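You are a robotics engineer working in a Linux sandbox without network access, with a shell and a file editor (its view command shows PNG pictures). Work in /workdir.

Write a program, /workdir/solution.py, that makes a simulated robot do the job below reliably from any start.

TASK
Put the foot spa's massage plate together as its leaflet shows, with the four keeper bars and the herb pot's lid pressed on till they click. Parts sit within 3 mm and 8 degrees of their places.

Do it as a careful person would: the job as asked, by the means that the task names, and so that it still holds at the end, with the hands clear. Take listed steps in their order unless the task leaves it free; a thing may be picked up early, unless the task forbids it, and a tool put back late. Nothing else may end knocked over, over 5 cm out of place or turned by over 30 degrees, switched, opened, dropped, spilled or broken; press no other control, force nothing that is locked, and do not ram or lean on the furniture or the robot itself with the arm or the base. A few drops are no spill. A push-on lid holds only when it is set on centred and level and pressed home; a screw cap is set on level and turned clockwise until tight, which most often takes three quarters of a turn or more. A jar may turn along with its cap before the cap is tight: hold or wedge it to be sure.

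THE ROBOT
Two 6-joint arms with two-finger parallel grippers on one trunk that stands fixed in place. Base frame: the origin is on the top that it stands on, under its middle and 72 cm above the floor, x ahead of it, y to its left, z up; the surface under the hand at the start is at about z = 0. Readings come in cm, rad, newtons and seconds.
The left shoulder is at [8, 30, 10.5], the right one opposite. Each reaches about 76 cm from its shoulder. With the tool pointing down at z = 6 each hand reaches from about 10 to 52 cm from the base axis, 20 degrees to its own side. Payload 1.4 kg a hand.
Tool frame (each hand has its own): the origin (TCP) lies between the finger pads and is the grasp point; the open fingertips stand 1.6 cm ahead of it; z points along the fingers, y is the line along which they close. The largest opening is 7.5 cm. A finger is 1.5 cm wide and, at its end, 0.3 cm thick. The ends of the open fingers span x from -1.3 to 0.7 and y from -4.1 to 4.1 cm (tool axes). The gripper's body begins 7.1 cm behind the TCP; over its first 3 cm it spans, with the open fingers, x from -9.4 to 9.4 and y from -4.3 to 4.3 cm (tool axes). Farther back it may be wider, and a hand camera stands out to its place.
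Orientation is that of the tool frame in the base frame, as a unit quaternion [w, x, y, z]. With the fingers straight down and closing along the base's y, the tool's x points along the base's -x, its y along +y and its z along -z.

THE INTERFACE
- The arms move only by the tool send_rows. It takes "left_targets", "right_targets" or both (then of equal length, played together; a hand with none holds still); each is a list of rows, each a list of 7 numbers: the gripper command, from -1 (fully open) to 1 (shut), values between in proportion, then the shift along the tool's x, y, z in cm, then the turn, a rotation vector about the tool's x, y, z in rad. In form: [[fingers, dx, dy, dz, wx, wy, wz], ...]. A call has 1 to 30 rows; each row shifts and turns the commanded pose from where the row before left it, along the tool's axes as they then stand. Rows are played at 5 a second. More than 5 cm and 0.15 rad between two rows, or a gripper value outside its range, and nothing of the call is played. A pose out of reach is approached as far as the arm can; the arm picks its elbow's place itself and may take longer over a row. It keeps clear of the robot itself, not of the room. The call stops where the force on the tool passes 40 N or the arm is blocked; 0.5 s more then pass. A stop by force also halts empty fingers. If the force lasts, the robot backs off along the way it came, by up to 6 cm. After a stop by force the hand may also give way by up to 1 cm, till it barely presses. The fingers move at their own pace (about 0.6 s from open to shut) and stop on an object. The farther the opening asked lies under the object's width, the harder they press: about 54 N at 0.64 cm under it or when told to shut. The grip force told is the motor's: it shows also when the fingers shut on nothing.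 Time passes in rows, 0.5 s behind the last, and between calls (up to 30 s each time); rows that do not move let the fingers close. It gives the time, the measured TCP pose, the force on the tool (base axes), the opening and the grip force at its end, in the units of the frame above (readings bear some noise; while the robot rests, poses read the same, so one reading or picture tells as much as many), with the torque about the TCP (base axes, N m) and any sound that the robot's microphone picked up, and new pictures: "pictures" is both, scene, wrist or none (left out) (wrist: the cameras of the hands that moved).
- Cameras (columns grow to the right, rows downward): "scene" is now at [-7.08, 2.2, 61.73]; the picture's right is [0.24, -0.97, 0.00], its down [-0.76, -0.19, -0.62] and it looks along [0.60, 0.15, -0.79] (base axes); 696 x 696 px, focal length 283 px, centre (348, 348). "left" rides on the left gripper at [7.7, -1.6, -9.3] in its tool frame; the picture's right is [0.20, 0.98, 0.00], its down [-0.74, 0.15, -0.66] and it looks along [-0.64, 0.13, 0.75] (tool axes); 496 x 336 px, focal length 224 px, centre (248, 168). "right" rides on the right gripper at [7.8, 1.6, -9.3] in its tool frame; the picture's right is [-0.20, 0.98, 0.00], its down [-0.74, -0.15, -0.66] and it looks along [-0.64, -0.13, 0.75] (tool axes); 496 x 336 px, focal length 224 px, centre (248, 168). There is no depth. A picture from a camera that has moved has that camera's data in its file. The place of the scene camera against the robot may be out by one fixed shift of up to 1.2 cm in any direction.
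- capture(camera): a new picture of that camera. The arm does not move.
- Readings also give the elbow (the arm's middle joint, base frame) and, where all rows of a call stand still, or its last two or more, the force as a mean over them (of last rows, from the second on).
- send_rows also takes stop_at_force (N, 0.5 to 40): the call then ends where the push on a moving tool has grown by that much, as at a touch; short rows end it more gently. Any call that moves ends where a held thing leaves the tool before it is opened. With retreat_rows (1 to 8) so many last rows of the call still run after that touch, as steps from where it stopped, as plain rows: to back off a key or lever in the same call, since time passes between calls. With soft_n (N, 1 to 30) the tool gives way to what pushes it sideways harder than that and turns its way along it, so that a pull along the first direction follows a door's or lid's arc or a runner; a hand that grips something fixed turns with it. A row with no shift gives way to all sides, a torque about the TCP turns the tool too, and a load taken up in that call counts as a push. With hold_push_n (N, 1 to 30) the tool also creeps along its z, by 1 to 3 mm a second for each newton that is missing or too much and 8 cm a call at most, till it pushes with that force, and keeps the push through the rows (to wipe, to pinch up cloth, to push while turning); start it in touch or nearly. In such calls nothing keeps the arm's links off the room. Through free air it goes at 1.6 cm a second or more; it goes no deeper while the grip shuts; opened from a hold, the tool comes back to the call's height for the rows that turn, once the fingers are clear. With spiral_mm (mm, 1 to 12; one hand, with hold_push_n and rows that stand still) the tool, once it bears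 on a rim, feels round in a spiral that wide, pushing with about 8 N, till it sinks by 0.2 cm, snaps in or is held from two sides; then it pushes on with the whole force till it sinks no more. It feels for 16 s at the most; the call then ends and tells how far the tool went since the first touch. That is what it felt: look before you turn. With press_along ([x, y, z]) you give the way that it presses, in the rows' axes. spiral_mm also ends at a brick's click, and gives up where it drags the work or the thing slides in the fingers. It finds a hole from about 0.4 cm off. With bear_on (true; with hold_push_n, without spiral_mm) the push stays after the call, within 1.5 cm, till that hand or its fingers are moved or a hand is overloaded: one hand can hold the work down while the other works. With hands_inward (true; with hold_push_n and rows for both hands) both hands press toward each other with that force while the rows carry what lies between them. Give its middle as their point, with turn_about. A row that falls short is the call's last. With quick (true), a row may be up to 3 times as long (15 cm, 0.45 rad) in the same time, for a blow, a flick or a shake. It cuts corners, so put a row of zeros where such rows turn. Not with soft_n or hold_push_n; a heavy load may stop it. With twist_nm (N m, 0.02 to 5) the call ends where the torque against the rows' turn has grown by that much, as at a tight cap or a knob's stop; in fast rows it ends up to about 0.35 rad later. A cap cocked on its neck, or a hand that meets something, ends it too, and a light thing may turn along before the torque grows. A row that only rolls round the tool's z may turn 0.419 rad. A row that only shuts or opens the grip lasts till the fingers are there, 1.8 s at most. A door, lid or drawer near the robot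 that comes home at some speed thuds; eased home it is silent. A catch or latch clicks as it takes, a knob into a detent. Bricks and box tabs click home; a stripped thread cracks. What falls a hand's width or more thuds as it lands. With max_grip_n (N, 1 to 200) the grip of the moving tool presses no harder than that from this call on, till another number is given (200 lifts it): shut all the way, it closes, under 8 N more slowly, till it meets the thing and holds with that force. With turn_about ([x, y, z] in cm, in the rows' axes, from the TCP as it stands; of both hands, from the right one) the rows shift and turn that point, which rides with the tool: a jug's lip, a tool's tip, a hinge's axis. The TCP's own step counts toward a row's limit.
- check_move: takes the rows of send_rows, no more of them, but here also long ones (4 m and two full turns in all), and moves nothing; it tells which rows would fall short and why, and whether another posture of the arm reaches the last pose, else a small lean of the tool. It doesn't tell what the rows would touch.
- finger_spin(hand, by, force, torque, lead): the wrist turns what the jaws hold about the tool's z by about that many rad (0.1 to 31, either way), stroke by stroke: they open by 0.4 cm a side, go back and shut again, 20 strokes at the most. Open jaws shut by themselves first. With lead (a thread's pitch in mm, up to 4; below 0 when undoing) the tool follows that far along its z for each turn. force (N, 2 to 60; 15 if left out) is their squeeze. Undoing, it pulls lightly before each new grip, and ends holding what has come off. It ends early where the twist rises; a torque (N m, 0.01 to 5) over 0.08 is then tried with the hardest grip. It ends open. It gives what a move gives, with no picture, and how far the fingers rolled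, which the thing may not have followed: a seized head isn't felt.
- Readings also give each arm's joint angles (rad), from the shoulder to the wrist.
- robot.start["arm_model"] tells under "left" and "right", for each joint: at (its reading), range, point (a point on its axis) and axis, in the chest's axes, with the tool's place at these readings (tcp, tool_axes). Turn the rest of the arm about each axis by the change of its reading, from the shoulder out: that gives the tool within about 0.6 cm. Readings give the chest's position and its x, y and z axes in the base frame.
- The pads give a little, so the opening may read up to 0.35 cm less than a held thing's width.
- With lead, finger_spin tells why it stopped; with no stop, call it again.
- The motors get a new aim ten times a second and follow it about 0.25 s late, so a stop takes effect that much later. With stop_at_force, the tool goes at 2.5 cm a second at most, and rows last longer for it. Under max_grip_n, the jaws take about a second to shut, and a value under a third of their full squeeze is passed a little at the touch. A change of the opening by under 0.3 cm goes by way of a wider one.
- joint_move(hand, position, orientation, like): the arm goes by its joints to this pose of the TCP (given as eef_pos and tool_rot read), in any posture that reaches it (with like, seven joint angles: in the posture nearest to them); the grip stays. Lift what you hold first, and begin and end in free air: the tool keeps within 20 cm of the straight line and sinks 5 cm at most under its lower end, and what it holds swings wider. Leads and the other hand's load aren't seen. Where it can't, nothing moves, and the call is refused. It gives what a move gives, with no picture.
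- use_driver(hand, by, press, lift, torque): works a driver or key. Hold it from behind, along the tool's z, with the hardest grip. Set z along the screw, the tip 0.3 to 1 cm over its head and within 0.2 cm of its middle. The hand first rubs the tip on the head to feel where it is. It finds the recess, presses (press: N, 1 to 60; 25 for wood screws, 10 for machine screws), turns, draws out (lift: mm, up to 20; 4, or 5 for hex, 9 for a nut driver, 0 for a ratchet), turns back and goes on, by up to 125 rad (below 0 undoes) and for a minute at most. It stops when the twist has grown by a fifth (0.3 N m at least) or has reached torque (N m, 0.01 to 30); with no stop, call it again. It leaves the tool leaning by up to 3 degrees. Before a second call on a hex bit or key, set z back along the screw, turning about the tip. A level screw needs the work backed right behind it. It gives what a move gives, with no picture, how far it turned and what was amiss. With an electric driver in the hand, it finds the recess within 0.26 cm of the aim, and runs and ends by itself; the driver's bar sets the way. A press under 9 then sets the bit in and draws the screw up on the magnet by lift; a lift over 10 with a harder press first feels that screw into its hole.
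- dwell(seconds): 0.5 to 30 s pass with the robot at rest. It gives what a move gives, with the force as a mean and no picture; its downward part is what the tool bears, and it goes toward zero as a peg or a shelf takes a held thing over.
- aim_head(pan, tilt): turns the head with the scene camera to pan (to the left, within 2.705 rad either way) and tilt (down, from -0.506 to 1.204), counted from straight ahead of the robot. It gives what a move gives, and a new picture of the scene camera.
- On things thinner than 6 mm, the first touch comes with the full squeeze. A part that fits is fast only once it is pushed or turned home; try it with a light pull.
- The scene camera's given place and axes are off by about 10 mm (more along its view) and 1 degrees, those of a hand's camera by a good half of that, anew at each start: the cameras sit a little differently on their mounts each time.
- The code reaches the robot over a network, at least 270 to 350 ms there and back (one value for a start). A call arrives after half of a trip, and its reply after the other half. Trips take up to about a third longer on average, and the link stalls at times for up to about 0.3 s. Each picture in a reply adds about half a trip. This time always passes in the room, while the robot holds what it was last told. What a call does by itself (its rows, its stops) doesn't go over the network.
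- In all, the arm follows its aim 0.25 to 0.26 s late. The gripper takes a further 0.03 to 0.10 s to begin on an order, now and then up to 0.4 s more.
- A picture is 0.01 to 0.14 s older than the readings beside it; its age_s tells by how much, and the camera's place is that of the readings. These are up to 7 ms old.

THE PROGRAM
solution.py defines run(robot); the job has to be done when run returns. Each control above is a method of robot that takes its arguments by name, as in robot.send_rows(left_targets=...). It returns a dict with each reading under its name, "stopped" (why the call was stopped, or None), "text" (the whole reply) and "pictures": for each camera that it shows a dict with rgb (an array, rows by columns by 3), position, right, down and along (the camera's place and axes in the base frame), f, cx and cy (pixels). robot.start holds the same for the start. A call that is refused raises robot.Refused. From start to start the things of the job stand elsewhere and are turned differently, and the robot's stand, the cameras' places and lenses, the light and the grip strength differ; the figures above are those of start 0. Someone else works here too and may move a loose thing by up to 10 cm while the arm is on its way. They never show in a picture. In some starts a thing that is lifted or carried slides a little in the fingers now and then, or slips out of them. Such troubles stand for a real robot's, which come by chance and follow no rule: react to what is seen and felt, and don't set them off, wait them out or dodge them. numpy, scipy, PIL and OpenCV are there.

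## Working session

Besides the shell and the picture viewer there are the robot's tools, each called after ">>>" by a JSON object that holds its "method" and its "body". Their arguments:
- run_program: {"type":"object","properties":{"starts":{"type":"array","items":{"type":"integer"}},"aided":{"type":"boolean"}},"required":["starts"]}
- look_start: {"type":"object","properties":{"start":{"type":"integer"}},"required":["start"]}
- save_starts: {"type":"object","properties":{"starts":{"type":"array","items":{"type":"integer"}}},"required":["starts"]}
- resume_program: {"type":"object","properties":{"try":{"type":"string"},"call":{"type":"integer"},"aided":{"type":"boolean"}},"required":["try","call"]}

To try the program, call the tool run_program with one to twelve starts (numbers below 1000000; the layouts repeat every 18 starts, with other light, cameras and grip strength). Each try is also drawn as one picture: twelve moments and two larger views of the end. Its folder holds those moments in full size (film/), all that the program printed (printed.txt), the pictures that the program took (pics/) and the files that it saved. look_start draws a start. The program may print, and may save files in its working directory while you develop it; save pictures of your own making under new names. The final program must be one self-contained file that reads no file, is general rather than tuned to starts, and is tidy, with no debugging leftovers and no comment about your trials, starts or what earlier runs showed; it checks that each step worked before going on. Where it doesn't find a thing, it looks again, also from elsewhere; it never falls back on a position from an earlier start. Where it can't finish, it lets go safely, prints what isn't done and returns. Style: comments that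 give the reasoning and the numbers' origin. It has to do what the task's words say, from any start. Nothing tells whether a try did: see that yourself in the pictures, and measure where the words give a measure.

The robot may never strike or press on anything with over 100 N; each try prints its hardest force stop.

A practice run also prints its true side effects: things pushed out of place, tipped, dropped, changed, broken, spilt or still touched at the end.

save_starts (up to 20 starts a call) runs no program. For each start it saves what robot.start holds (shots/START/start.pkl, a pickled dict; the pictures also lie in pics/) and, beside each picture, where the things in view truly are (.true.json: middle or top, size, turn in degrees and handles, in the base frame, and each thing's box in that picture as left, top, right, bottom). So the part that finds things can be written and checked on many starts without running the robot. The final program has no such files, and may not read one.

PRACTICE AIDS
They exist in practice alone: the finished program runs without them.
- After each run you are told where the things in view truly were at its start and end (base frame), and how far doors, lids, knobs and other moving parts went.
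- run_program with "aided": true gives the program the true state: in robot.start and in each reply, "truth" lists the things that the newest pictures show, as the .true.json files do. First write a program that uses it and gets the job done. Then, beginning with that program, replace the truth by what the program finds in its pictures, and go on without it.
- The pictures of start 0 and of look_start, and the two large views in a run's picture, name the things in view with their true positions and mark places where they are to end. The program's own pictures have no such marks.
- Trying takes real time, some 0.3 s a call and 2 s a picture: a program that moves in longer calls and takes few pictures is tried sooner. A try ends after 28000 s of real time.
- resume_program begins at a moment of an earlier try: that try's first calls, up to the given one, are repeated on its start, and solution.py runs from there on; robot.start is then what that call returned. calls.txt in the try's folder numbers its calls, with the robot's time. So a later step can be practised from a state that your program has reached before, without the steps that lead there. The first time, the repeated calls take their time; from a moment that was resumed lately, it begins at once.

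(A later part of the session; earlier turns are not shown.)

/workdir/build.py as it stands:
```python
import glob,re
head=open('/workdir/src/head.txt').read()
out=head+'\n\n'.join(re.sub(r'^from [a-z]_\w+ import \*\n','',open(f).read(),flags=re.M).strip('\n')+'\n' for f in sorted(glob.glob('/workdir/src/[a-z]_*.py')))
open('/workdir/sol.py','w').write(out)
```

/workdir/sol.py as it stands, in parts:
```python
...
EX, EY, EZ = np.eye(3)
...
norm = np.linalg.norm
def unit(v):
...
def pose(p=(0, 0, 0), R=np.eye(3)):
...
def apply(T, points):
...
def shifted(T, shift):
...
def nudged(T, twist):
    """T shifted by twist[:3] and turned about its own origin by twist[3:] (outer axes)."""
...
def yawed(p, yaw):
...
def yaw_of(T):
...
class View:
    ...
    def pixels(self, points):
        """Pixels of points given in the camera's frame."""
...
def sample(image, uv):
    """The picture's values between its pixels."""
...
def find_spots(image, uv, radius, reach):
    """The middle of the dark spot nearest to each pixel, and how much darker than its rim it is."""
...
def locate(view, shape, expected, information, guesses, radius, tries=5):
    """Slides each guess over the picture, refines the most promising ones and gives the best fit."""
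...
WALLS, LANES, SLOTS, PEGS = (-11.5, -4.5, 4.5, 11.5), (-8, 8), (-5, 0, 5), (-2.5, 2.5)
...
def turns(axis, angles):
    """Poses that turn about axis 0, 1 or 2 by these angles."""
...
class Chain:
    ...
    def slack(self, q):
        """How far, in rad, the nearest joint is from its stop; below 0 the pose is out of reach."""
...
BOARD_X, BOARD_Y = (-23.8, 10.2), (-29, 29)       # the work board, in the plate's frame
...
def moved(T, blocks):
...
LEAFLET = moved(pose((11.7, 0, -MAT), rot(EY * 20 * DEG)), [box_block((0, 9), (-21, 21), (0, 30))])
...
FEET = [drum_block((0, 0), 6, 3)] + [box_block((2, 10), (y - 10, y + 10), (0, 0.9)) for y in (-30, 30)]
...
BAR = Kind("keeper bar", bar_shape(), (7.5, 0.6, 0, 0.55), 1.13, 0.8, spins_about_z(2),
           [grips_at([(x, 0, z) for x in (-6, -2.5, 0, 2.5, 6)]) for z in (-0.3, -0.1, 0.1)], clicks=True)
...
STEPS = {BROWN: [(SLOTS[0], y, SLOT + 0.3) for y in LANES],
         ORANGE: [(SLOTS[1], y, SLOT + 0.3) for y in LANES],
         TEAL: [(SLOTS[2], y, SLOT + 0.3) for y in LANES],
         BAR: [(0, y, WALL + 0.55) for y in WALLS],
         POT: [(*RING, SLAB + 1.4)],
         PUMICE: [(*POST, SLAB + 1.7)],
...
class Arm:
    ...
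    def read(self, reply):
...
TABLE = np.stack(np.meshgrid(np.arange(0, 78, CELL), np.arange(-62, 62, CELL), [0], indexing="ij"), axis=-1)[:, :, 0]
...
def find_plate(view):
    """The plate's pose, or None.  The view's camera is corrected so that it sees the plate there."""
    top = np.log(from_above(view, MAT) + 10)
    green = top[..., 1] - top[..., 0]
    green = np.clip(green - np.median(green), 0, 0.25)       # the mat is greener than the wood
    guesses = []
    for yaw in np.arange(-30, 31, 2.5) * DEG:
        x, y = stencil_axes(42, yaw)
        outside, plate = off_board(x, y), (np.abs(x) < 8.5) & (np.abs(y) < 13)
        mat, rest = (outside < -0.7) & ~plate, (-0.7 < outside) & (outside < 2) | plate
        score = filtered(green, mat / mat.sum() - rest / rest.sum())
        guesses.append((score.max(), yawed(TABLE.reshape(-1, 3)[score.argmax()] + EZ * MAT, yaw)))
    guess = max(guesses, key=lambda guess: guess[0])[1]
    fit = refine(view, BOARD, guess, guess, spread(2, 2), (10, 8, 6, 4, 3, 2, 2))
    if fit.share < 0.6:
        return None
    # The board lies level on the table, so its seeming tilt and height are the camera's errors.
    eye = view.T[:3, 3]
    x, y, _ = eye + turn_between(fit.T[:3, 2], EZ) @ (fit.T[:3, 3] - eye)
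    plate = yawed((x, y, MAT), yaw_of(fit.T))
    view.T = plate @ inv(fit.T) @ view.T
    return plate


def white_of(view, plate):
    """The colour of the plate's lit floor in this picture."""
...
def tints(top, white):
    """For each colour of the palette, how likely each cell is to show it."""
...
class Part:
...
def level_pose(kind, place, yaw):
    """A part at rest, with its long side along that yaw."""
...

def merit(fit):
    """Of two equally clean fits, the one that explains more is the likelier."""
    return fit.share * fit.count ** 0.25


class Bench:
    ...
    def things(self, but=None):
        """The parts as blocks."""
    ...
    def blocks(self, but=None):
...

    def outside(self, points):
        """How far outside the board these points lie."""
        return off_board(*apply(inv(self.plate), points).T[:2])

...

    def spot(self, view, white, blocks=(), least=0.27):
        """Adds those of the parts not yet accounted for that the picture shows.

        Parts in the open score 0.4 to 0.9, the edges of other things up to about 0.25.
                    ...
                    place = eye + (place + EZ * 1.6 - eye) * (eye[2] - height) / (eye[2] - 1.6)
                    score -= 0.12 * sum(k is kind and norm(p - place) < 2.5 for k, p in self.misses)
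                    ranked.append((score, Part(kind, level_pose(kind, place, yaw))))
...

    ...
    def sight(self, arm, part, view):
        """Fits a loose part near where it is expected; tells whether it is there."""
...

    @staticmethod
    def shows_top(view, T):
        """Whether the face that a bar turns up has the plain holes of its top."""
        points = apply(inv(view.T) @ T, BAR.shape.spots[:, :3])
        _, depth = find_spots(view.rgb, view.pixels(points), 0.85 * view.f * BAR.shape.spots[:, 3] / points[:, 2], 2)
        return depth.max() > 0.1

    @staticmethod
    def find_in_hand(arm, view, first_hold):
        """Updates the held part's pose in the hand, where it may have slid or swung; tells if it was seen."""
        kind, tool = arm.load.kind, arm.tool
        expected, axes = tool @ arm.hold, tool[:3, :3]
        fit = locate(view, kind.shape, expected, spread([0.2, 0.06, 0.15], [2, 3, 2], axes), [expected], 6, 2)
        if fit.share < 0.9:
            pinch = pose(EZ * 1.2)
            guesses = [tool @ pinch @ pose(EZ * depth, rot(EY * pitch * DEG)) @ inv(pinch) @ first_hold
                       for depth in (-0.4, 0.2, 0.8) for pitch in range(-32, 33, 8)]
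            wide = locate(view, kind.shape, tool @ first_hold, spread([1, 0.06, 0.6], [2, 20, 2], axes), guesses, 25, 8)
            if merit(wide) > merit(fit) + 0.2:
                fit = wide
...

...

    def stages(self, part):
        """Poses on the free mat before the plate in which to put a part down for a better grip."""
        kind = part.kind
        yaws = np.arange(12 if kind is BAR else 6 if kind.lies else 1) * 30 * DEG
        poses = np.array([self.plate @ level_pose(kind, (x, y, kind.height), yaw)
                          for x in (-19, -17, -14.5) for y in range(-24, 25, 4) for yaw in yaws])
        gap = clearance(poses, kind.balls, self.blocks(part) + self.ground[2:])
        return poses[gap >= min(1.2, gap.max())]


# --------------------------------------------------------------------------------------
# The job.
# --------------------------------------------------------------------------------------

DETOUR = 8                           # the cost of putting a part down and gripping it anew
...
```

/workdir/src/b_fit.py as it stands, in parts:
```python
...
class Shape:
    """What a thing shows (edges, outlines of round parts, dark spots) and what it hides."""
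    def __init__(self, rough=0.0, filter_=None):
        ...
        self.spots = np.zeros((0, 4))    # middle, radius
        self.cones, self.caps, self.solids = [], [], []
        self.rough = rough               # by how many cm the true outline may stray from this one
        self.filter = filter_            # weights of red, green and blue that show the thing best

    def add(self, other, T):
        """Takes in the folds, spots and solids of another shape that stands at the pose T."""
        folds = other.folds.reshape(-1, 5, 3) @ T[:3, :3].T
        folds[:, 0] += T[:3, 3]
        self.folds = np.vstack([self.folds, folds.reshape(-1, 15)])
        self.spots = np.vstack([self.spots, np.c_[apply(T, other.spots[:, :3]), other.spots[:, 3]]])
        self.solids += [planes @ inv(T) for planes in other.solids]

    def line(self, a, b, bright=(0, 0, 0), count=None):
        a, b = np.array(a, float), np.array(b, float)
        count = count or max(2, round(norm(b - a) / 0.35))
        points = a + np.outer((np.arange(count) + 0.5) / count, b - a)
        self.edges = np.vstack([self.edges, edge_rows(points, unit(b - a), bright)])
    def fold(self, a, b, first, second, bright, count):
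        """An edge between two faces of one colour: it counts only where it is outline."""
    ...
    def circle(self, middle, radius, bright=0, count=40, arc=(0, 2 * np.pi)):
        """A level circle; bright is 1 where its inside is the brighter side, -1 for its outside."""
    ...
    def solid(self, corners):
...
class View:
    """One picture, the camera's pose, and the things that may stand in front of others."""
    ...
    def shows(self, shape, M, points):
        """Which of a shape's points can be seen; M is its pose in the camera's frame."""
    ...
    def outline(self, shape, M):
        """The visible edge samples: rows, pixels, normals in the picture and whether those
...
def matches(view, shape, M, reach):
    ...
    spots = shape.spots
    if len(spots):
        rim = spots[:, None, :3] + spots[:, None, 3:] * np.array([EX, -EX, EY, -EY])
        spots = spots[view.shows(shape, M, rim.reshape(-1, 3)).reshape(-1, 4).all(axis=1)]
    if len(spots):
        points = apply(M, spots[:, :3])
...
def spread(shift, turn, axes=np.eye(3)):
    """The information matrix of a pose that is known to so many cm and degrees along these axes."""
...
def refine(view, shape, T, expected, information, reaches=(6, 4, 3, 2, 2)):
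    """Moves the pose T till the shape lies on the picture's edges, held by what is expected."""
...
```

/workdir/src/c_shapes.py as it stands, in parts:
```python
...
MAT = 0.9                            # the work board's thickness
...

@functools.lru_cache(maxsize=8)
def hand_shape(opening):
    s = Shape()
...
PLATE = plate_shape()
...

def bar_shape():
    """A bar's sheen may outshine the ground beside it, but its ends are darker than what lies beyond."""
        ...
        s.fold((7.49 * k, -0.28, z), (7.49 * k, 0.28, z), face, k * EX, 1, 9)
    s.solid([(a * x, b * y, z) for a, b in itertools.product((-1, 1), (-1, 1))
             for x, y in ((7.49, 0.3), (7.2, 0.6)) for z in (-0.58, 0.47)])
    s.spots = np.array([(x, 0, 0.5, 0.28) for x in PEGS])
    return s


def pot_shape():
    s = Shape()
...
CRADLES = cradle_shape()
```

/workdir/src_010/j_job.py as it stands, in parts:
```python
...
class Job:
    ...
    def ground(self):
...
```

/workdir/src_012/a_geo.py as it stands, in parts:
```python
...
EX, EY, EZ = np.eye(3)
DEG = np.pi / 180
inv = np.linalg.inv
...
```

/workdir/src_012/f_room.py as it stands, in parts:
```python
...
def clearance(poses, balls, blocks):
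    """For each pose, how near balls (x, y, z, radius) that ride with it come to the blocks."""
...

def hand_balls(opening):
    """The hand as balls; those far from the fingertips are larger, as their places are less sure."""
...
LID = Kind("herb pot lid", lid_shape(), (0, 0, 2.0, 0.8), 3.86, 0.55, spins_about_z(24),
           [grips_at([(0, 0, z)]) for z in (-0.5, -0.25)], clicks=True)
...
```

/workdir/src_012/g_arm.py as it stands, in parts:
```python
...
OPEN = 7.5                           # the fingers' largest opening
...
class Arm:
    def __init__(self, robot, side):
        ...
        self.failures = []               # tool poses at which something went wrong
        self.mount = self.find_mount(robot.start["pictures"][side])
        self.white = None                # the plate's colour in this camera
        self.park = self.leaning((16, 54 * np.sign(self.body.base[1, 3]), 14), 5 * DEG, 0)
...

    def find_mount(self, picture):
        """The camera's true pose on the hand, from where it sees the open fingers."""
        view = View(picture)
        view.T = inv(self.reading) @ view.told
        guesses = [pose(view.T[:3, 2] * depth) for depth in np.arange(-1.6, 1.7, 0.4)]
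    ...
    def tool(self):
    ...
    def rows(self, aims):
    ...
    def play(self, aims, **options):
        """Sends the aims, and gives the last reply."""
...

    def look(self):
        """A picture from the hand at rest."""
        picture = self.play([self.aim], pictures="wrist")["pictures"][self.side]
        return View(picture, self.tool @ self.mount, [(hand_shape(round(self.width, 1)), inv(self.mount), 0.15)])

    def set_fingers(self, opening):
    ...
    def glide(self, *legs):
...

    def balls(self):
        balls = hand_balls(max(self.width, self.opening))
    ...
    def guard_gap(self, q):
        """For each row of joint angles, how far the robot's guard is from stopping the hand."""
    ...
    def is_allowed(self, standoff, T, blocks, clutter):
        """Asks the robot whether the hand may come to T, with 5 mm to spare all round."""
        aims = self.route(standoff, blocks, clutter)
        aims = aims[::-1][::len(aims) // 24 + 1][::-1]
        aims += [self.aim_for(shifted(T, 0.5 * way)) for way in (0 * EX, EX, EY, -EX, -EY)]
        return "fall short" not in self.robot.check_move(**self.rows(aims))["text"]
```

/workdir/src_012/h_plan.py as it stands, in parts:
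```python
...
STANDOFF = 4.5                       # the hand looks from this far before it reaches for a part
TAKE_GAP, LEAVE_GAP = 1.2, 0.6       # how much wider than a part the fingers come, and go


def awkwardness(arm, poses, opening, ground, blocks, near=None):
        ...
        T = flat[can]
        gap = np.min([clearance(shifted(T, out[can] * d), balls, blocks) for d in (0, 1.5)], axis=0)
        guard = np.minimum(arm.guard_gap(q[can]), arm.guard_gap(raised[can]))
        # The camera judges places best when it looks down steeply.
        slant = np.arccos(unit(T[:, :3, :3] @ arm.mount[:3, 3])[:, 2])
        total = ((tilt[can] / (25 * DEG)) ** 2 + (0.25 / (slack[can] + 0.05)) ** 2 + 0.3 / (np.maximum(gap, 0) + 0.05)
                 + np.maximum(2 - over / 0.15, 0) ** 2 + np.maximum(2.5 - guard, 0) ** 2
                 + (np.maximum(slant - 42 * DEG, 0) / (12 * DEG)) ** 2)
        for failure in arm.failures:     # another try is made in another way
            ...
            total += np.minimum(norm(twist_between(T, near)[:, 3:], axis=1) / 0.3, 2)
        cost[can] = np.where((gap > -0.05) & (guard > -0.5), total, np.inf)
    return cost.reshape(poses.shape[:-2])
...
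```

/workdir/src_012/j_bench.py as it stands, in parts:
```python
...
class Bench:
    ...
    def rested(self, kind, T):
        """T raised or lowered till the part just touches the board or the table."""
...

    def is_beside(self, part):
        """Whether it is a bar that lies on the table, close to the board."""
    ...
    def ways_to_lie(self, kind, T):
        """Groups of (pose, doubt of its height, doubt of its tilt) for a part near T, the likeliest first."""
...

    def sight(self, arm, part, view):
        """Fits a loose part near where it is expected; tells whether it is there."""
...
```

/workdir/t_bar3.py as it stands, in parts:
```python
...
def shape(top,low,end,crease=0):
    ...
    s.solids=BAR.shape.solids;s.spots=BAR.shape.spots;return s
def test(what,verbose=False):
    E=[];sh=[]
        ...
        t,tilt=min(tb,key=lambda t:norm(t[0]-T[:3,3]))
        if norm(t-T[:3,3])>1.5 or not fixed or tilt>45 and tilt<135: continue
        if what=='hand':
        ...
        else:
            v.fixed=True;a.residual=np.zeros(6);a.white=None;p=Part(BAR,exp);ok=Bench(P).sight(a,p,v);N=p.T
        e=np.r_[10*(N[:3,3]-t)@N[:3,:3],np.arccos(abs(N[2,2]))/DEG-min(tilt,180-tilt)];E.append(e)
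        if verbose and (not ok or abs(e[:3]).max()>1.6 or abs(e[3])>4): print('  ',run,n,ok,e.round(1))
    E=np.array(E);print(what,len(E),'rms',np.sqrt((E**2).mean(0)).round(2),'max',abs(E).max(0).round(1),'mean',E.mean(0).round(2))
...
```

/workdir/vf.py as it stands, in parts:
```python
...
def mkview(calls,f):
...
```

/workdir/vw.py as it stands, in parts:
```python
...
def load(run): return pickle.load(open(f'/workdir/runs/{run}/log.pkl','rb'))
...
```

View /workdir/v/a.png

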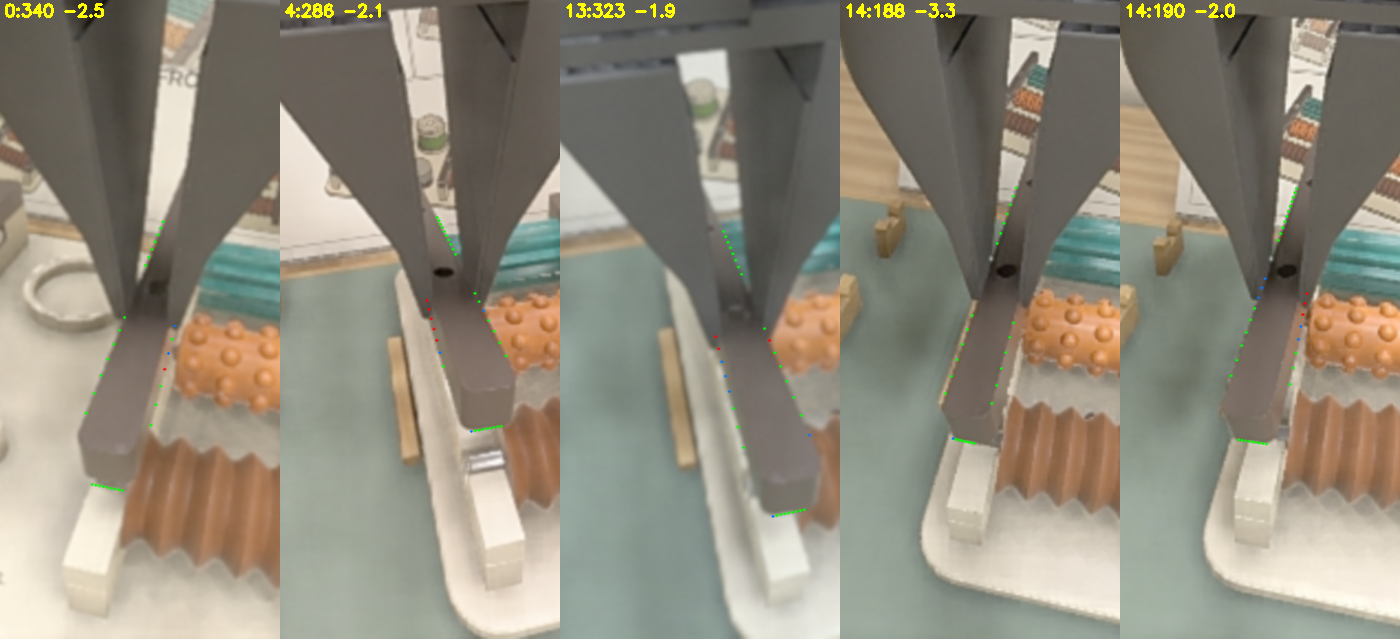

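```bash
cd /workdir && python3 - <<'E'
def sub(f,a,b):
    s=open(f).read();assert s.count(a)==1,(f,a,s.count(a));open(f,'w').write(s.replace(a,b))
sub('src/b_fit.py','''    if len(spots):
        rim = spots[:, None, :3] + spots[:, None, 3:] * np.array([EX, -EX, EY, -EY])
        spots = spots[view.shows(shape, M, rim.reshape(-1, 3)).reshape(-1, 4).all(axis=1)]
''','''    if len(spots):
        rim = spots[:, None, :3] + shape.clear * spots[:, None, 3:] * np.array([EX, -EX, EY, -EY])
        spots = spots[view.shows(shape, M, rim.reshape(-1, 3)).reshape(-1, 4).all(axis=1)]
''')
sub('src/b_fit.py',"        self.cones, self.caps, self.solids = [], [], []\n","        self.cones, self.caps, self.solids = [], [], []\n        self.clear = 1\n")
E
python3 build.py; python3 - <<'E'
from t_bar3 import *
for v in((28,0,9),(28,10,9),(28,28,9)):
  for c in(0,):
    BAR.shape=shape(*v);BAR.shape.clear=c;print(v,c);test('hand',v[1]==0)
E
```

```text
(28, 0, 9) 0
   0 221 True [-0.   0.7  2.8 -1.1]
   0 300 True [-0.2  0.2  1.8  0.6]
   0 340 True [ 6.7 -0.3 -1.3  3. ]
   0 342 True [ 5.8 -0.9 -1.3  2.1]
   1 266 True [-4.8  0.6  1.1  5.5]
   4 286 True [ 2.5 -0.  -0.4  1. ]
   5 175 True [-2.3 -0.1  1.8  1.6]
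   13 239 True [ 1.6  0.2  0.  -0.3]
   13 284 True [-0.6  0.  -1.7 -0.3]
   13 323 True [ 6.   0.9 -2.5  8.5]
   13 325 True [ 5.8  0.1 -1.2  7.1]
   14 188 True [-2.5 -1.1  1.  -4.1]
   14 190 True [ 9.8 -0.6  1.2 -8. ]
   14 194 True [  9.9  -0.3   2.3 -11.5]
   14 199 True [ 6.   0.2  1.4 -0.6]
   14 202 True [5.7 0.  1.7 4.1]
   14 229 True [ 0.5  0.8  2.4 -3.5]
   14 233 True [-0.5 -0.1  2.3 -1.8]
   14 379 True [ 0.3 -1.  -2.   0.6]
   14 412 True [ 2.5 -0.7 -1.4  1.4]
   16 184 True [-1.5  0.4  2.6  1.6]
hand 83 rms [2.4  0.45 1.12 2.51] max [ 9.9  1.1  2.8 11.5] mean [ 0.62  0.02  0.25 -0.42]
(28, 10, 9) 0
hand 83 rms [2.   0.45 1.07 2.37] max [10.   1.1  2.6 11.4] mean [ 0.38 -0.    0.2  -0.56]
(28, 28, 9) 0
hand 83 rms [1.56 0.43 1.07 2.19] max [ 9.5  1.   2.7 11.7] mean [ 0.23  0.    0.27 -0.56]
```

```bash
cd /workdir && python3 - <<'E'
from t_bar3 import *
for v in((28,0,9),(28,14,9)):
  for c,r in((1,14),(0,14),(1,24)):
    s=BAR.shape=shape(*v);s.clear=c
    for x in PEGS: s.circle((x,0,.47),.28,0,r)
    print(v,c,r);test('hand',(v[1],c,r)==(14,1,14))
E
```

```text
(28, 0, 9) 1 14
hand 83 rms [2.2  0.42 1.04 2.34] max [10.1  1.   3.9 12.5] mean [ 0.45 -0.    0.33 -0.51]
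(28, 0, 9) 0 14
hand 83 rms [1.93 0.41 1.05 2.47] max [ 9.8  1.   3.3 11.6] mean [ 0.44  0.02  0.47 -0.68]
(28, 0, 9) 1 24
hand 83 rms [1.47 0.41 1.28 2.4 ] max [ 6.6  1.   6.1 12.1] mean [ 0.34  0.02  0.61 -0.63]
(28, 14, 9) 1 14
   0 197 True [-0.2  0.3  1.9 -0.2]
   0 340 True [0.9 0.2 2.7 2.3]
   4 238 True [-1.8  0.2  0.   1.4]
   5 175 True [-4.8 -0.5 -2.9  1.3]
   13 323 True [ 5.7  0.3 -0.3  6.3]
   14 188 True [-2.3 -1.   1.4 -4.2]
   14 190 True [  5.9  -0.7   0.4 -11.1]
   14 194 True [  6.1  -0.4   1.9 -10.9]
   14 199 True [ 5.3  0.3  2.3 -1.6]
   14 202 True [4.7 0.  2.  2.7]
   14 204 True [-0.2  0.4  1.8 -0.5]
   14 208 True [-0.   0.2  1.8 -0.6]
   14 229 True [ 0.5  0.8  2.  -3.8]
   14 233 True [-0.5 -0.1  2.3 -1.8]
hand 83 rms [1.57 0.41 1.06 2.23] max [ 6.1  1.   2.9 11.1] mean [ 0.21 -0.    0.39 -0.62]
(28, 14, 9) 0 14
hand 83 rms [1.81 0.41 1.16 2.44] max [ 9.8  1.   4.7 11.6] mean [ 0.33  0.01  0.41 -0.67]
(28, 14, 9) 1 24
hand 83 rms [1.49 0.4  1.21 2.3 ] max [ 5.9  1.   4.5 11.4] mean [ 0.2   0.01  0.47 -0.62]
```

```bash
cd /workdir && cat > ed.py <<'E'
def sub(f,a,b):
    f='/workdir/src/'+f if '/' not in f and f[1]=='_' else f
    s=open(f).read();assert s.count(a)==1,(f,a,s.count(a));open(f,'w').write(s.replace(a,b))
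def between(f,a,b,new):
    f='/workdir/src/'+f;s=open(f).read();assert s.count(a)==1,(f,a,s.count(a));i=s.index(a);j=s.index(b,i+len(a));open(f,'w').write(s[:i]+new+s[j:])
E
python3 - <<'E'
from ed import *
sub('b_fit.py',"shape.clear * ","");sub('b_fit.py',"        self.clear = 1\n","")
between('c_shapes.py','def bar_shape():','    s.solid([(a * x','''def bar_shape(rims=()):
    """A bar is glossy: its sides mirror what is near, and its top may outshine the ground."""
    s = Shape()
    for k in (-1, 1):
        s.line((-7.1, 0.6 * k, 0.47), (7.1, 0.6 * k, 0.47), count=28)
        s.fold((-7, 0.6 * k, -0.58), (7, 0.6 * k, -0.58), -EZ, k * EY, 0, 14)
        for z, face in ((-0.58, -EZ), (0.47, EZ)):
            s.fold((7.49 * k, -0.28, z), (7.49 * k, 0.28, z), face, k * EX, 1, 9)
    for x in rims:
        s.circle((x, 0, 0.47), 0.28, count=18)
''')
sub('c_shapes.py','def pot_shape():','''HELD_BAR = bar_shape(PEGS)           # in the hand, the holes' rims are near enough to show


def pot_shape():''')
between('b_fit.py','    def add(self, other, T):','    def line(','''    def add(self, other, T):
        """Takes in another shape, one without round sides, that stands at the pose T."""
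        def placed(rows):
            vectors = rows.reshape(len(rows), -1, 3) @ T[:3, :3].T
            vectors[:, 0] += T[:3, 3]
            return vectors.reshape(rows.shape)
        self.edges = np.vstack([self.edges, placed(other.edges)])
        self.folds = np.vstack([self.folds, placed(other.folds)])
        self.spots = np.vstack([self.spots, np.c_[placed(other.spots[:, :3]), other.spots[:, 3]]])
        self.solids += [planes @ inv(T) for planes in other.solids]

''')
# planner
sub('h_plan.py','''TAKE_GAP, LEAVE_GAP = 1.2, 0.6       # how much wider than a part the fingers come, and go
''','''TAKE_GAP, LEAVE_GAP = 1.2, 0.6       # how much wider than a part the fingers come, and go
ROLL_GAP = 1.2                       # so much wider, they let a bar turn over between them
''')
sub('h_plan.py','''        gap = np.min([clearance(shifted(T, out[can] * d), balls, blocks) for d in (0, 1.5)], axis=0)
        guard = np.minimum(arm.guard_gap(q[can]), arm.guard_gap(raised[can]))
''','''        gap = np.min([clearance(T, balls, blocks), clearance(shifted(T, out[can] * 1.5), balls, blocks),
                      clearance(shifted(T, out[can] * STANDOFF), hand_balls(OPEN), ground + blocks)], axis=0)
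        guard = np.min([arm.guard_gap(angles[can]) for angles in (q, raised, lifted)], axis=0)
''')
sub('h_plan.py','''        total = ((tilt[can] / (25 * DEG)) ** 2 + (0.25 / (slack[can] + 0.05)) ** 2 + 0.3 / (np.maximum(gap, 0) + 0.05)
''','''        total = ((tilt[can] / (25 * DEG)) ** 2 + (0.25 / (slack[can] + 0.05)) ** 2
                 + 0.3 / (np.maximum(gap, 0) + 0.05) + 60 * np.maximum(-gap, 0)
''')
sub('h_plan.py','''        cost[can] = np.where((gap > -0.05) & (guard > -0.5), total, np.inf)''','''        # As a last resort, a finger may brush past something.
        cost[can] = np.where((gap > -0.25) & (guard > -0.5), total, np.inf)''')
sub('f_room.py','def hand_balls(opening):','@functools.lru_cache(maxsize=8)\ndef hand_balls(opening):')
# arm
sub('g_arm.py','''        self.mount = self.find_mount(robot.start["pictures"][side])
''','''        self.mount = self.find_mount(View(robot.start["pictures"][side]))
''')
sub('g_arm.py','''    def find_mount(self, picture):
        """The camera's true pose on the hand, from where it sees the open fingers."""
        view = View(picture)
''','''    def find_mount(self, view):
        """The camera's true pose on the hand, from where it sees the open fingers."""
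''')
sub('g_arm.py','''    def look(self):
        """A picture from the hand at rest."""
        picture = self.play([self.aim], pictures="wrist")["pictures"][self.side]
        return View(picture, self.tool @ self.mount, [(hand_shape(round(self.width, 1)), inv(self.mount), 0.15)])
''','''    def view(self, picture, opening):
        return View(picture, self.tool @ self.mount, [(hand_shape(round(opening, 1)), inv(self.mount), 0.15)])

    def look(self):
        """A picture from the hand at rest."""
        picture = self.play([self.aim], pictures="wrist")["pictures"][self.side]
        return self.view(picture, self.width)
''')
sub('g_arm.py','''    def balls(self):''','''    def sink(self, T):
        """Where the joints have stuck short of T, aims lower, by what adds 10 N at the most."""
        for level in (0.35, 0.7):
            if self.tool[2, 3] - T[2, 3] > 0.2:
                self.glide((shifted(T, -level * EZ), 0.2))

    def balls(self):''')
sub('g_arm.py','''for way in (0 * EX, EX, EY, -EX, -EY)]''','''for way in (0 * EX, EX, EY, -EX, -EY, 9 * EZ)]''')
sub('g_arm.py','len(aims) // 24 + 1','len(aims) // 23 + 1')
sub('g_arm.py','may come to T, with 5 mm to spare all round."""','may come to T, with 5 mm to spare all round, and lift from there."""')
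E
grep -n "in_sight\|\.upright" src/*.py
```

```text
src/j_bench.py:10:        self.upright = True              # a bar may lie on its side or on its back; T leaves that out
src/j_bench.py:67:    def in_sight(self, view, blocks):
src/j_bench.py:91:                seen = self.in_sight(view, FEET + moved(self.plate, LEAFLET) + self.things() + list(blocks))
src/j_bench.py:194:        part.upright = kind is not BAR or self.shows_top(view, fit.T)
src/k_job.py:116:                cost += extra + 0.8 * kind.shallowness + (arm is not self.busy) + part.upright * np.minimum(onward[arm], limit)
src/k_job.py:250:        if not part.upright or cost.min() > self.onward(part)[1] + 2:
src/k_job.py:272:        tipped = stages if part.upright else stages @ turns(0, ROLL)
src/k_job.py:294:        part.T, part.upright = stages[best], True
src/k_job.py:345:            if part.upright and bench.is_on(seat, part.T):
```

```bash
cd /workdir && python3 - <<'E'
from ed import *
f='j_bench.py'
sub(f,'''        self.upright = True              # a bar may lie on its side or on its back; T leaves that out
''','''        self.upright = True              # a bar may lie on its side or on its back; T leaves that out
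        self.on_back = False             # known from a try, whatever its holes look like
''')
sub(f,'''def merit(fit):''','''def screen_of(blocks):
    screen = Shape()
    for T, (a, b, r, h) in blocks:
        screen.solid(apply(T, list(itertools.product((-a - r, a + r), (-b - r, b + r), (-h, h)))))
    return screen


def in_sight(view, screen, points, margin=0.8):
    """Which points the picture shows past the screen, and steeply enough to tell where they are."""
    view = copy.copy(view)
    view.screens = view.screens + [(screen, inv(view.T), margin)]
    return view.shows(Shape(), inv(view.T), points) & (unit(view.T[:3, 3] - points)[:, 2] > np.cos(63 * DEG))


def merit(fit):''')
between(f,'    def in_sight(self, view, blocks):','    def spot(','')
sub(f,'''        eye = view.T[:3, 3]
        for kind, looks''','''        eye, coarse = view.T[:3, 3], TABLE[2::4, 2::4] + EZ * 1.6
        for kind, looks''')
sub(f,'''                seen = self.in_sight(view, FEET + moved(self.plate, LEAFLET) + self.things() + list(blocks))
''','''                screen = screen_of(moved(self.plate, LEAFLET) + self.things() + blocks)
                seen = in_sight(view, screen, coarse.reshape(-1, 3)).reshape(coarse.shape[:2])
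                seen = np.kron(seen, np.ones((4, 4))) > 0
''')
sub(f,'def spot(self, view, white, blocks=(), least=0.27):','def spot(self, view, white, blocks, least=0.27):')
sub(f,'score -= 0.12 * sum(','score -= 0.17 * sum(')
sub(f,'''    def outside(self, points):''','''    def forget(self, part):
        """The part is not where it was thought to be."""
        self.misses.append((part.kind, part.T[:3, 3]))
        self.loose.remove(part)

    def outside(self, points):''')
sub(f,'''        kind, tool = arm.load.kind, arm.tool
        expected, axes = tool @ arm.hold, tool[:3, :3]
        fit = locate(view, kind.shape, expected''','''        tool, shape = arm.tool, HELD_BAR if arm.load.kind is BAR else arm.load.kind.shape
        expected, axes = tool @ arm.hold, tool[:3, :3]
        fit = locate(view, shape, expected''')
sub(f,'wide = locate(view, kind.shape, tool @ first_hold','wide = locate(view, shape, tool @ first_hold')
between(f,'    @staticmethod\n    def shows_top','    @staticmethod\n    def find_in_hand','''    @staticmethod
    def shows_top(view, T):
        """Whether the face that a bar turns up has holes, and not the countersunk ones of its back."""
        M, holes = inv(view.T) @ T, BAR.shape.spots[:, :3]
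        holes = holes[view.shows(BAR.shape, M, holes)]
        if not len(holes):
            return True
        points = apply(M, holes)
        found, depth = find_spots(view.rgb, view.pixels(points), 0.85 * view.f * 0.28 / points[:, 2], 2)
        # A plain hole's rim has a radius of 0.28, a countersunk one's of 0.39.
        angles = np.arange(24) * np.pi / 12
        rings = np.multiply.outer((0.24, 0.32, 0.36, 0.44), np.c_[np.cos(angles), np.sin(angles), 0 * angles])
        for hole, shift in zip(holes[depth > 0.12], (found - view.pixels(points))[depth > 0.12]):
            log = np.log(sample(view.rgb, view.pixels(apply(M, hole + rings)) + shift).mean(axis=2) + 10)
            if np.abs(log[3] - log[2]).mean() > 0.75 * np.abs(log[1] - log[0]).mean():
                return False
        return depth.max() > 0.07

''')
sub(f,"part.upright = kind is not BAR or self.shows_top(view, fit.T)","part.upright = kind is not BAR or self.shows_top(view, fit.T) and not part.on_back")
between(f,'    def stages(self, part):','\n        return poses[gap','''    def stages(self, part):
        """Poses on the free mat before the plate in which to put a part down for a better grip."""
        kind = part.kind
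        return self.free_places(part, (-19, -17, -14.5), range(0, 360 if kind is BAR else 180 if kind.lies else 1, 30))

    def brinks(self, part):
        """Poses in which a bar lies safely on the mat with one end out over the board's near edge."""
        return self.free_places(part, [BOARD_X[0] + 3.2], (-20, 0, 20, 160, 180, 200))

    def free_places(self, part, xs, yaws):
        kind = part.kind
        poses = np.array([self.plate @ level_pose(kind, (x, y, kind.height), yaw * DEG)
                          for x in xs for y in range(-24, 25, 4) for yaw in yaws])
        gap = clearance(poses, kind.balls, self.blocks(part) + self.ground[2:])''')
E
python3 build.py; cat > t_sight.py <<'E'
from vf import *
import sol,collections
D=pickle.load(open('fitset.pkl','rb'));K={k.name:k for k in STEPS};W={}
class A: pass
for run,f,calls,tb,P,fixed in D:
    if fixed and (run,f[3]) not in W and f[2]=='check': W[run,f[3]]=white_of(mkview(calls,f),P)
R=collections.defaultdict(list)
for run,f,calls,tb,P,fixed in D:
    if f[2]!='sight' or (run,f[3]) not in W: continue
    kind=K[f[4]]
    if len(sys.argv)>1 and kind is not BAR: continue
    v=mkview(calls,f);a=A();a.tool=f[5]@inv(f[8]);v.fixed=fixed;a.residual=np.zeros(6);a.white=W[run,f[3]];p=Part(kind,f[7]);fs=[];ol=sol.locate
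    def loc(*x,**k): r=ol(*x,**k);fs.append(r);return r
    sol.locate=loc;ok=Bench(P).sight(a,p,v);sol.locate=ol
    b=min(fs,key=lambda r:norm((r.T-p.T)[:2])) if ok else max(fs,key=lambda r:r.share);N=b.T
    t,tilt=min(tb,key=lambda t:norm(t[0]-N[:3,3]),default=(np.zeros(3),0));true=norm(t-N[:3,3])<1.5
    M=inv(v.T)@N;pts=kind.balls[:,:3]*.6;pts=pts[v.shows(Shape(),M,pts)]
    g=-1
    if len(pts):
        ti=tints(sample(v.rgb,v.pixels(apply(M,pts)))[:,None].clip(0),a.white);g=sum(ti[c] for c in ti if c in('mat','wood') or 'cloth' in c).mean()
    R[kind.name,true].append((round(float(b.share),2),round(float(g),2)))
    if kind is BAR and true and (not ok or p.upright!=(tilt<45) or abs((N[:3,3]-t)@N[:3,0])>.35 and fixed): print(run,f[1],ok,'upright',p.upright,'tilt',tilt,((N[:3,3]-t)@N[:3,:3]*10).round(0))
for k,v in R.items(): print(k,len(v),'share',sorted(x[0] for x in v)[:8] if k[1] else sorted(x[0] for x in v)[-8:],'ground',sorted(x[1] for x in v)[-6:] if k[1] else sorted(x[1] for x in v)[:8])
E
time python3 t_sight.py
```

```text
0 333 True upright True tilt 0 [4. 1. 4.]
1 210 True upright True tilt 0 [-5. -1.  7.]
4 229 True upright False tilt 0 [-1.  2.  6.]
4 278 True upright True tilt 0 [ 5. -0.  2.]
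5 253 True upright True tilt 0 [ 5.  0. -3.]
14 262 True upright False tilt 90 [ 4. -1.  2.]
14 283 False upright True tilt 90 [6. 6. 6.]
14 290 True upright False tilt 90 [-4. -0.  2.]
14 313 True upright False tilt 90 [-5. -2. -5.]
14 348 True upright False tilt 90 [-10.  -1.  -8.]
14 371 True upright True tilt 180 [2. 1. 5.]
14 431 True upright True tilt 180 [7. 1. 7.]
14 443 True upright True tilt 180 [7. 1. 8.]
('brown roller', np.True_) 18 share [0.8, 0.81, 0.81, 0.84, 0.85, 0.87, 0.87, 0.89] ground [0.08, 0.12, 0.15, 0.16, 0.17, 0.22]
('orange roller', np.True_) 22 share [0.81, 0.82, 0.83, 0.83, 0.83, 0.83, 0.84, 0.84] ground [0.0, 0.0, 0.02, 0.02, 0.02, 0.03]
('teal roller', np.True_) 20 share [0.88, 0.89, 0.9, 0.92, 0.93, 0.95, 0.96, 0.97] ground [0.07, 0.07, 0.09, 0.1, 0.17, 0.2]
('keeper bar', np.True_) 61 share [0.42, 0.77, 0.8, 0.82, 0.83, 0.84, 0.85, 0.87] ground [0.09, 0.1, 0.11, 0.23, 0.24, 0.45]
('herb pot', np.True_) 6 share [0.91, 0.91, 0.92, 0.96, 0.97, 0.98] ground [0.06, 0.12, 0.14, 0.15, 0.15, 0.17]
('pumice disc', np.False_) 1 share [0.1] ground [0.75]
('keeper bar', np.False_) 18 share [0.66, 0.66, 0.67, 0.71, 0.73, 0.74, 0.79, 0.85] ground [0.04, 0.58, 0.62, 0.74, 0.75, 0.76, 0.78, 0.8]
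('pumice disc', np.True_) 5 share [0.83, 0.85, 0.86, 0.91, 0.93] ground [0.01, 0.01, 0.01, 0.02, 0.02]
('herb pot lid', np.True_) 4 share [0.7, 0.72, 0.76, 0.8] ground [0.0, 0.0, 0.02, 0.06]
real	1m17.855s
user	1m15.645s
sys	0m2.068s
```

```bash
cd /workdir && time python3 - <<'E'
from t_bar3 import *
import importlib.util
sp=importlib.util.spec_from_file_location('old','old/sol_012.py');old=importlib.util.module_from_spec(sp);sp.loader.exec_module(old)
cur=BAR.shape
s=Shape();s.edges=old.BAR.shape.edges;s.solids=BAR.shape.solids;s.spots=BAR.shape.spots
for nm,sh in(('old',s),('new',cur),('rims',HELD_BAR),('28 28 9',shape(28,28,9)),('28 0 9',shape(28,0,9))):
    BAR.shape=sh;print(nm);test('sight',nm=='new')
E
```

```text
old
sight 40 rms [2.69 0.57 2.83 3.94] max [ 8.8  1.4  8.  11.4] mean [ 0.9  -0.04  0.31  1.59]
new
   0 183 True [ 1.2  0.4  2.5 -3.1]
   0 189 True [ 1.  -0.2  3.1  0.3]
   0 209 True [-1.8  0.   1.   0.2]
   0 267 True [0.1 0.5 2.3 5.1]
   0 333 True [4.1 1.2 4.4 4.2]
   1 210 True [-5.2 -0.9  7.4 11.4]
   4 183 True [-0.8 -0.7  1.1  5.7]
   4 229 True [-0.9  2.   6.   0.8]
   4 278 True [ 5.  -0.1  2.2  0.7]
   4 304 False [0.  0.  1.5 0. ]
   5 253 True [ 5.   0.1 -3.4  2.6]
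   13 272 True [-1.9  0.4 -2.7  4.5]
   13 403 True [ 2.4  0.2 -2.3  6.5]
   14 371 True [1.5 0.7 5.  1.1]
   14 431 True [7.5 0.7 6.7 4.5]
   14 443 True [6.7 0.7 8.2 6.1]
   14 518 True [ 0.2 -0.5 -1.7  0.6]
   14 637 True [-0.6 -0.7 -1.7  0.6]
   14 695 True [-0.8 -0.6 -1.6  0.6]
   15 213 True [ 1.7 -0.1 -1.4  2. ]
   16 176 True [-0.6  0.4  1.7 -0.6]
   16 219 True [ 3.5 -0.1 -4.   1.8]
sight 40 rms [2.42 0.59 2.92 3.  ] max [ 7.5  2.   8.2 11.4] mean [0.77 0.05 0.77 1.59]
rims
sight 40 rms [1.31 0.44 2.09 1.9 ] max [4.6 1.3 7.7 6.9] mean [0.34 0.05 0.31 0.76]
28 28 9
sight 40 rms [2.87 0.5  2.68 3.54] max [12.6  1.2  8.  12.5] mean [ 0.88 -0.01  0.45  1.61]
28 0 9
sight 40 rms [2.58 0.84 3.19 3.21] max [ 9.3  3.1  8.4 10.9] mean [0.9  0.04 0.69 1.53]
real	2m2.851s
user	2m2.521s
sys	0m0.267s
```

```bash
cd /workdir && python3 - <<'E'
from ed import *
sub('c_shapes.py','def bar_shape(rims=()):','def bar_shape(rim):')
sub('c_shapes.py','''    for x in rims:
        s.circle((x, 0, 0.47), 0.28, count=18)
''','')
sub('c_shapes.py','''    s.spots = np.array([(x, 0, 0.5, 0.28) for x in PEGS])
''','''    if rim:                              # the radius of the holes in the face that it turns up
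        s.spots = np.array([(x, 0, 0.5, rim) for x in PEGS])
        for x in PEGS:
            s.circle((x, 0, 0.47), rim, count=18)
''')
sub('c_shapes.py','''HELD_BAR = bar_shape(PEGS)           # in the hand, the holes' rims are near enough to show
''','''BAR_ON_SIDE = bar_shape(None)
''')
sub('f_room.py','bar_shape()','bar_shape(0.28)')
f='j_bench.py'
sub(f,"tool, shape = arm.tool, HELD_BAR if arm.load.kind is BAR else arm.load.kind.shape","tool, shape = arm.tool, arm.load.kind.shape")
sub(f,'''    def is_beside(self, part):''','''    def settled(self, T):
        """A bar at T's place and yaw, leaning on the board's edge as far as brings its middle lowest."""
        leans = yawed(T[:3, 3], yaw_of(T)) @ turns(1, np.arange(-8, 8.1, 0.5) * DEG)[:, None] @ turns(0, np.arange(-30, 31, 3) * DEG)
        leans = leans.reshape(-1, 4, 4)
        underside = np.array(list(itertools.product(np.linspace(-7.4, 7.4, 38), np.linspace(-0.6, 0.6, 7), [-BAR.height], [1])))
        points = (underside @ leans.transpose(0, 2, 1))[..., :3]
        rise = (np.where(self.outside(points).T < 0, MAT, 0) - points[..., 2]).max(axis=1)
        return shifted(leans[rise.argmin()], EZ * rise.min())

    def is_beside(self, part):''')
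between(f,'    def sight(self, arm, part, view):','    @staticmethod\n    def shows_top','''    def fit_near(self, view, kind, shape, near):
        """The best fit of a part near that pose, and whether it lies on the ground."""
        # The survey tells a bar's yaw to 3 degrees, a roller's to 12; the lid's holes repeat every 60.
        yaws = range(-30, 30, 10) if kind is LID else (-12, -6, 0, 6, 12) if kind.lies else (0,) if kind.round else (-4, 0, 4)
        fit = None
        for group in self.ways_to_lie(kind, near):
            fits = [locate(view, shape, T, spread([1.5, 1.5, height], [tilt, tilt, 40]),
                           [nudged(T, np.r_[0, 0, 0, T[:3, 2] * yaw * DEG if kind is LID else EZ * yaw * DEG]) for yaw in yaws],
                           32, 3) for T, height, tilt in group]
            on_ground = fit is None or merit(fit) > max(map(merit, fits)) - 0.2
            if fit is None or not on_ground:
                fit = max(fits, key=merit)
            if fit.share > 0.8:
                break
        if kind is BAR and on_ground:    # so thin a thing shows its distance poorly; how it must rest tells more
            rest = self.settled(fit.T)
            eye = view.T[:3, 3]
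            rest = self.settled(shifted(fit.T, (fit.T[:3, 3] - eye) * (rest[2, 3] - fit.T[2, 3]) / (fit.T[2, 3] - eye[2])))
            tight = refine(view, shape, rest, rest, spread([1, 1, 0.03 if view.fixed else 0.08], [1, 0.3, 9], rest[:3, :3]))
            if tight.share > fit.share - 0.07:
                fit = tight
        return fit, on_ground

    def sight(self, arm, part, view):
        """Fits a loose part near where it is expected; tells whether it is there."""
        kind = part.kind
        view.screens += [(shape, inv(view.T) @ self.plate, 0.05) for shape in (CRADLES, PLATE)]
        fit, on_ground = self.fit_near(view, kind, kind.shape, part.T)
        if kind is BAR and fit.share < 0.8:      # it may show no holes, or have been seen only in part
            for along in (0, -4, 4):
                other = self.fit_near(view, kind, BAR_ON_SIDE, part.T @ pose(EX * along))
                if merit(other[0]) > merit(fit) + 0.1:
                    fit, on_ground = other
                if fit.share > 0.85:
                    break
        if fit.share < 0.6 or fit.count < 30 or self.shows_ground(view, arm.white, kind, fit.T):
            return False
        # What a part on the ground seems to lack or exceed in height is the arm's error.
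        drop = self.rested(kind, fit.T)[2, 3] - fit.T[2, 3]
        drop *= on_ground and abs(drop) < 0.5 and kind.round and not kind.lies and not view.fixed
        part.T = shifted(fit.T, EZ * drop)
        arm.residual[2] += drop
        part.upright = kind is not BAR or self.shows_top(view, fit.T) and not part.on_back
        return True

    @staticmethod
    def shows_ground(view, white, kind, T):
        """Whether mat, wood or cloth shows where the part would be: their folds and rims can fit an outline."""
        points = apply(inv(view.T) @ T, 0.6 * kind.balls[:, :3])
        points = points[view.shows(Shape(), np.eye(4), points)]
        if not len(points):
            return True
        tint = tints(sample(view.rgb, view.pixels(points))[:, None].clip(0), white)
        return sum(tint[name] for name in tint if name in ("mat", "wood") or "cloth" in name).mean() > 0.52

''')
sub('t_bar3.py',"a.white=None;p=Part(BAR,exp)","a.white=WH[run,side];p=Part(BAR,exp)")
sub('t_bar3.py',"class A: pass","class A: pass\nWH={(d[0],d[1][3]):white_of(mkview(d[2],d[1]),d[4]) for d in pickle.load(open('fitset.pkl','rb')) if d[5] and d[1][2]=='check'}")
sub('t_bar3.py',"        if norm(t-T[:3,3])>1.5 or not fixed or tilt>45 and tilt<135: continue","        if norm(t-T[:3,3])>1.5 or fixed!=FIXED[0] or (run,side) not in WH: continue")
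sub('t_bar3.py',"v.fixed=True;","v.fixed=fixed;")
sub('t_bar3.py',"def test(","FIXED=[True]\ndef test(")
sub('t_bar3.py',"-min(tilt,180-tilt)];","-abs((tilt+45)%90-45)];")
sub('t_bar3.py',"or abs(e[3])>4): print('  ',run,n,ok,e.round(1))","or abs(e[3])>4 or what=='sight' and p.upright!=(tilt<45)): print('  ',run,n,ok,e.round(1),tilt,what=='sight' and p.upright)")
E
python3 build.py; time python3 - <<'E'
from t_bar3 import *
test('sight',True);FIXED[0]=False;test('sight',True)
E
```

```text
   0 189 True [ 1.2 -0.1  3.5 -0.2]
   0 209 True [-1.6  0.1  1.3  0. ]
   4 304 False [0.  0.  1.5 0. ]
   5 253 True [ 1.7  0.1 -2.7  2.5]
   13 403 True [ 0.1  0.6 -0.5  6.9]
   14 431 True [4.6 0.5 3.7 2.8]
   15 213 True [ 2.3 -0.1 -2.7  1.9]
   16 219 True [ 1.8 -0.1 -2.6  2. ]
sight 40 rms [1.09 0.41 1.25 1.4 ] max [4.6 0.9 3.7 6.9] mean [ 0.48 -0.02 -0.08  0.5 ]Traceback (most recent call last):
  File "<stdin>", line 84, in <module>
  File "/workdir/ed.py", line 3, in sub
    s=open(f).read();assert s.count(a)==1,(f,a,s.count(a));open(f,'w').write(s.replace(a,b))
      ~~~~^^^
FileNotFoundError: [Errno 2] No such file or directory: '/workdir/src/t_bar3.py'
Traceback (most recent call last):
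  File "<stdin>", line 2, in <module>
NameError: name 'FIXED' is not defined

real	0m30.290s
user	0m29.947s
sys	0m0.309s
```

```bash
cd /workdir && sed -i "s/f='\/workdir\/src\/'+f if '\/' not in f and f\[1\]=='_' else f/f='\/workdir\/src\/'+f if f[1]=='_' and f[0]<'l' else f/" ed.py && python3 - <<'E'
from ed import *
sub('t_bar3.py',"a.white=None;p=Part(BAR,exp)","a.white=WH[run,side];p=Part(BAR,exp)")
sub('t_bar3.py',"class A: pass","class A: pass\nWH={(d[0],d[1][3]):white_of(mkview(d[2],d[1]),d[4]) for d in pickle.load(open('fitset.pkl','rb')) if d[5] and d[1][2]=='check'}")
sub('t_bar3.py',"        if norm(t-T[:3,3])>1.5 or not fixed or tilt>45 and tilt<135: continue","        if norm(t-T[:3,3])>1.5 or fixed!=FIXED[0] or (run,side) not in WH: continue")
sub('t_bar3.py',"v.fixed=True;","v.fixed=fixed;")
sub('t_bar3.py',"def test(","FIXED=[True]\ndef test(")
sub('t_bar3.py',"-min(tilt,180-tilt)];","-abs((tilt+45)%90-45)];")
sub('t_bar3.py',"or abs(e[3])>4): print('  ',run,n,ok,e.round(1))","or abs(e[3])>4 or what=='sight' and p.upright!=(tilt<45)): print('  ',run,n,ok,e.round(1),tilt,what=='sight' and p.upright)")
E
time python3 - <<'E'
from t_bar3 import *
test('sight',True);FIXED[0]=False;test('sight',True)
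E
```

```text
   0 189 True [ 1.2 -0.1  3.5 -0.2] 24 True
   0 209 True [-1.6  0.1  1.3  0. ] 0 True
   0 267 False [ 3.6 -0.2 -0.5  0. ] 0 True
   4 304 False [0.  0.  1.5 0. ] 0 True
   5 253 True [ 1.7  0.1 -2.7  2.5] 0 True
   13 403 True [ 0.1  0.6 -0.5  6.9] 0 True
   14 262 True [ 4.2 -0.6  2.2  5.9] 90 False
   14 265 True [-0.2 -1.6 -1.8  0.3] 90 False
   14 283 True [-3.9  1.1 14.1 17.7] 90 False
   14 290 True [-2.2 -0.1 -0.6  4.5] 90 False
   14 310 True [-1.9 -0.7 -3.2  0.6] 90 False
   14 313 True [-5.  -2.4 -5.2  0.6] 90 False
   14 348 True [-9.8 -1.3 -8.4  0.1] 90 False
   14 351 True [-3.1 -2.3 -5.2  0.4] 90 False
   14 371 True [ 0.3 -0.2 -0.6  0.2] 180 True
   14 431 True [4.6 0.5 3.7 2.8] 180 True
   14 443 True [ 0.9  0.  -0.5  0.1] 180 True
   15 213 True [ 2.3 -0.1 -2.7  1.9] 0 True
   16 219 True [ 1.8 -0.1 -2.6  2. ] 0 True
sight 50 rms [2.16 0.69 2.84 2.99] max [ 9.8  2.4 14.1 17.7] mean [-0.02 -0.18 -0.27  1.01]
   13 252 True [-1.8  0.9  0.3  0.1] 0 True
   15 339 True [-0.5 -0.8  2.5  0.3] 0 True
sight 12 rms [0.89 0.68 0.86 0.38] max [1.8 1.3 2.5 1.2] mean [-0.08  0.06  0.32  0.05]
real	0m36.689s
user	0m36.210s
sys	0m0.464s
```

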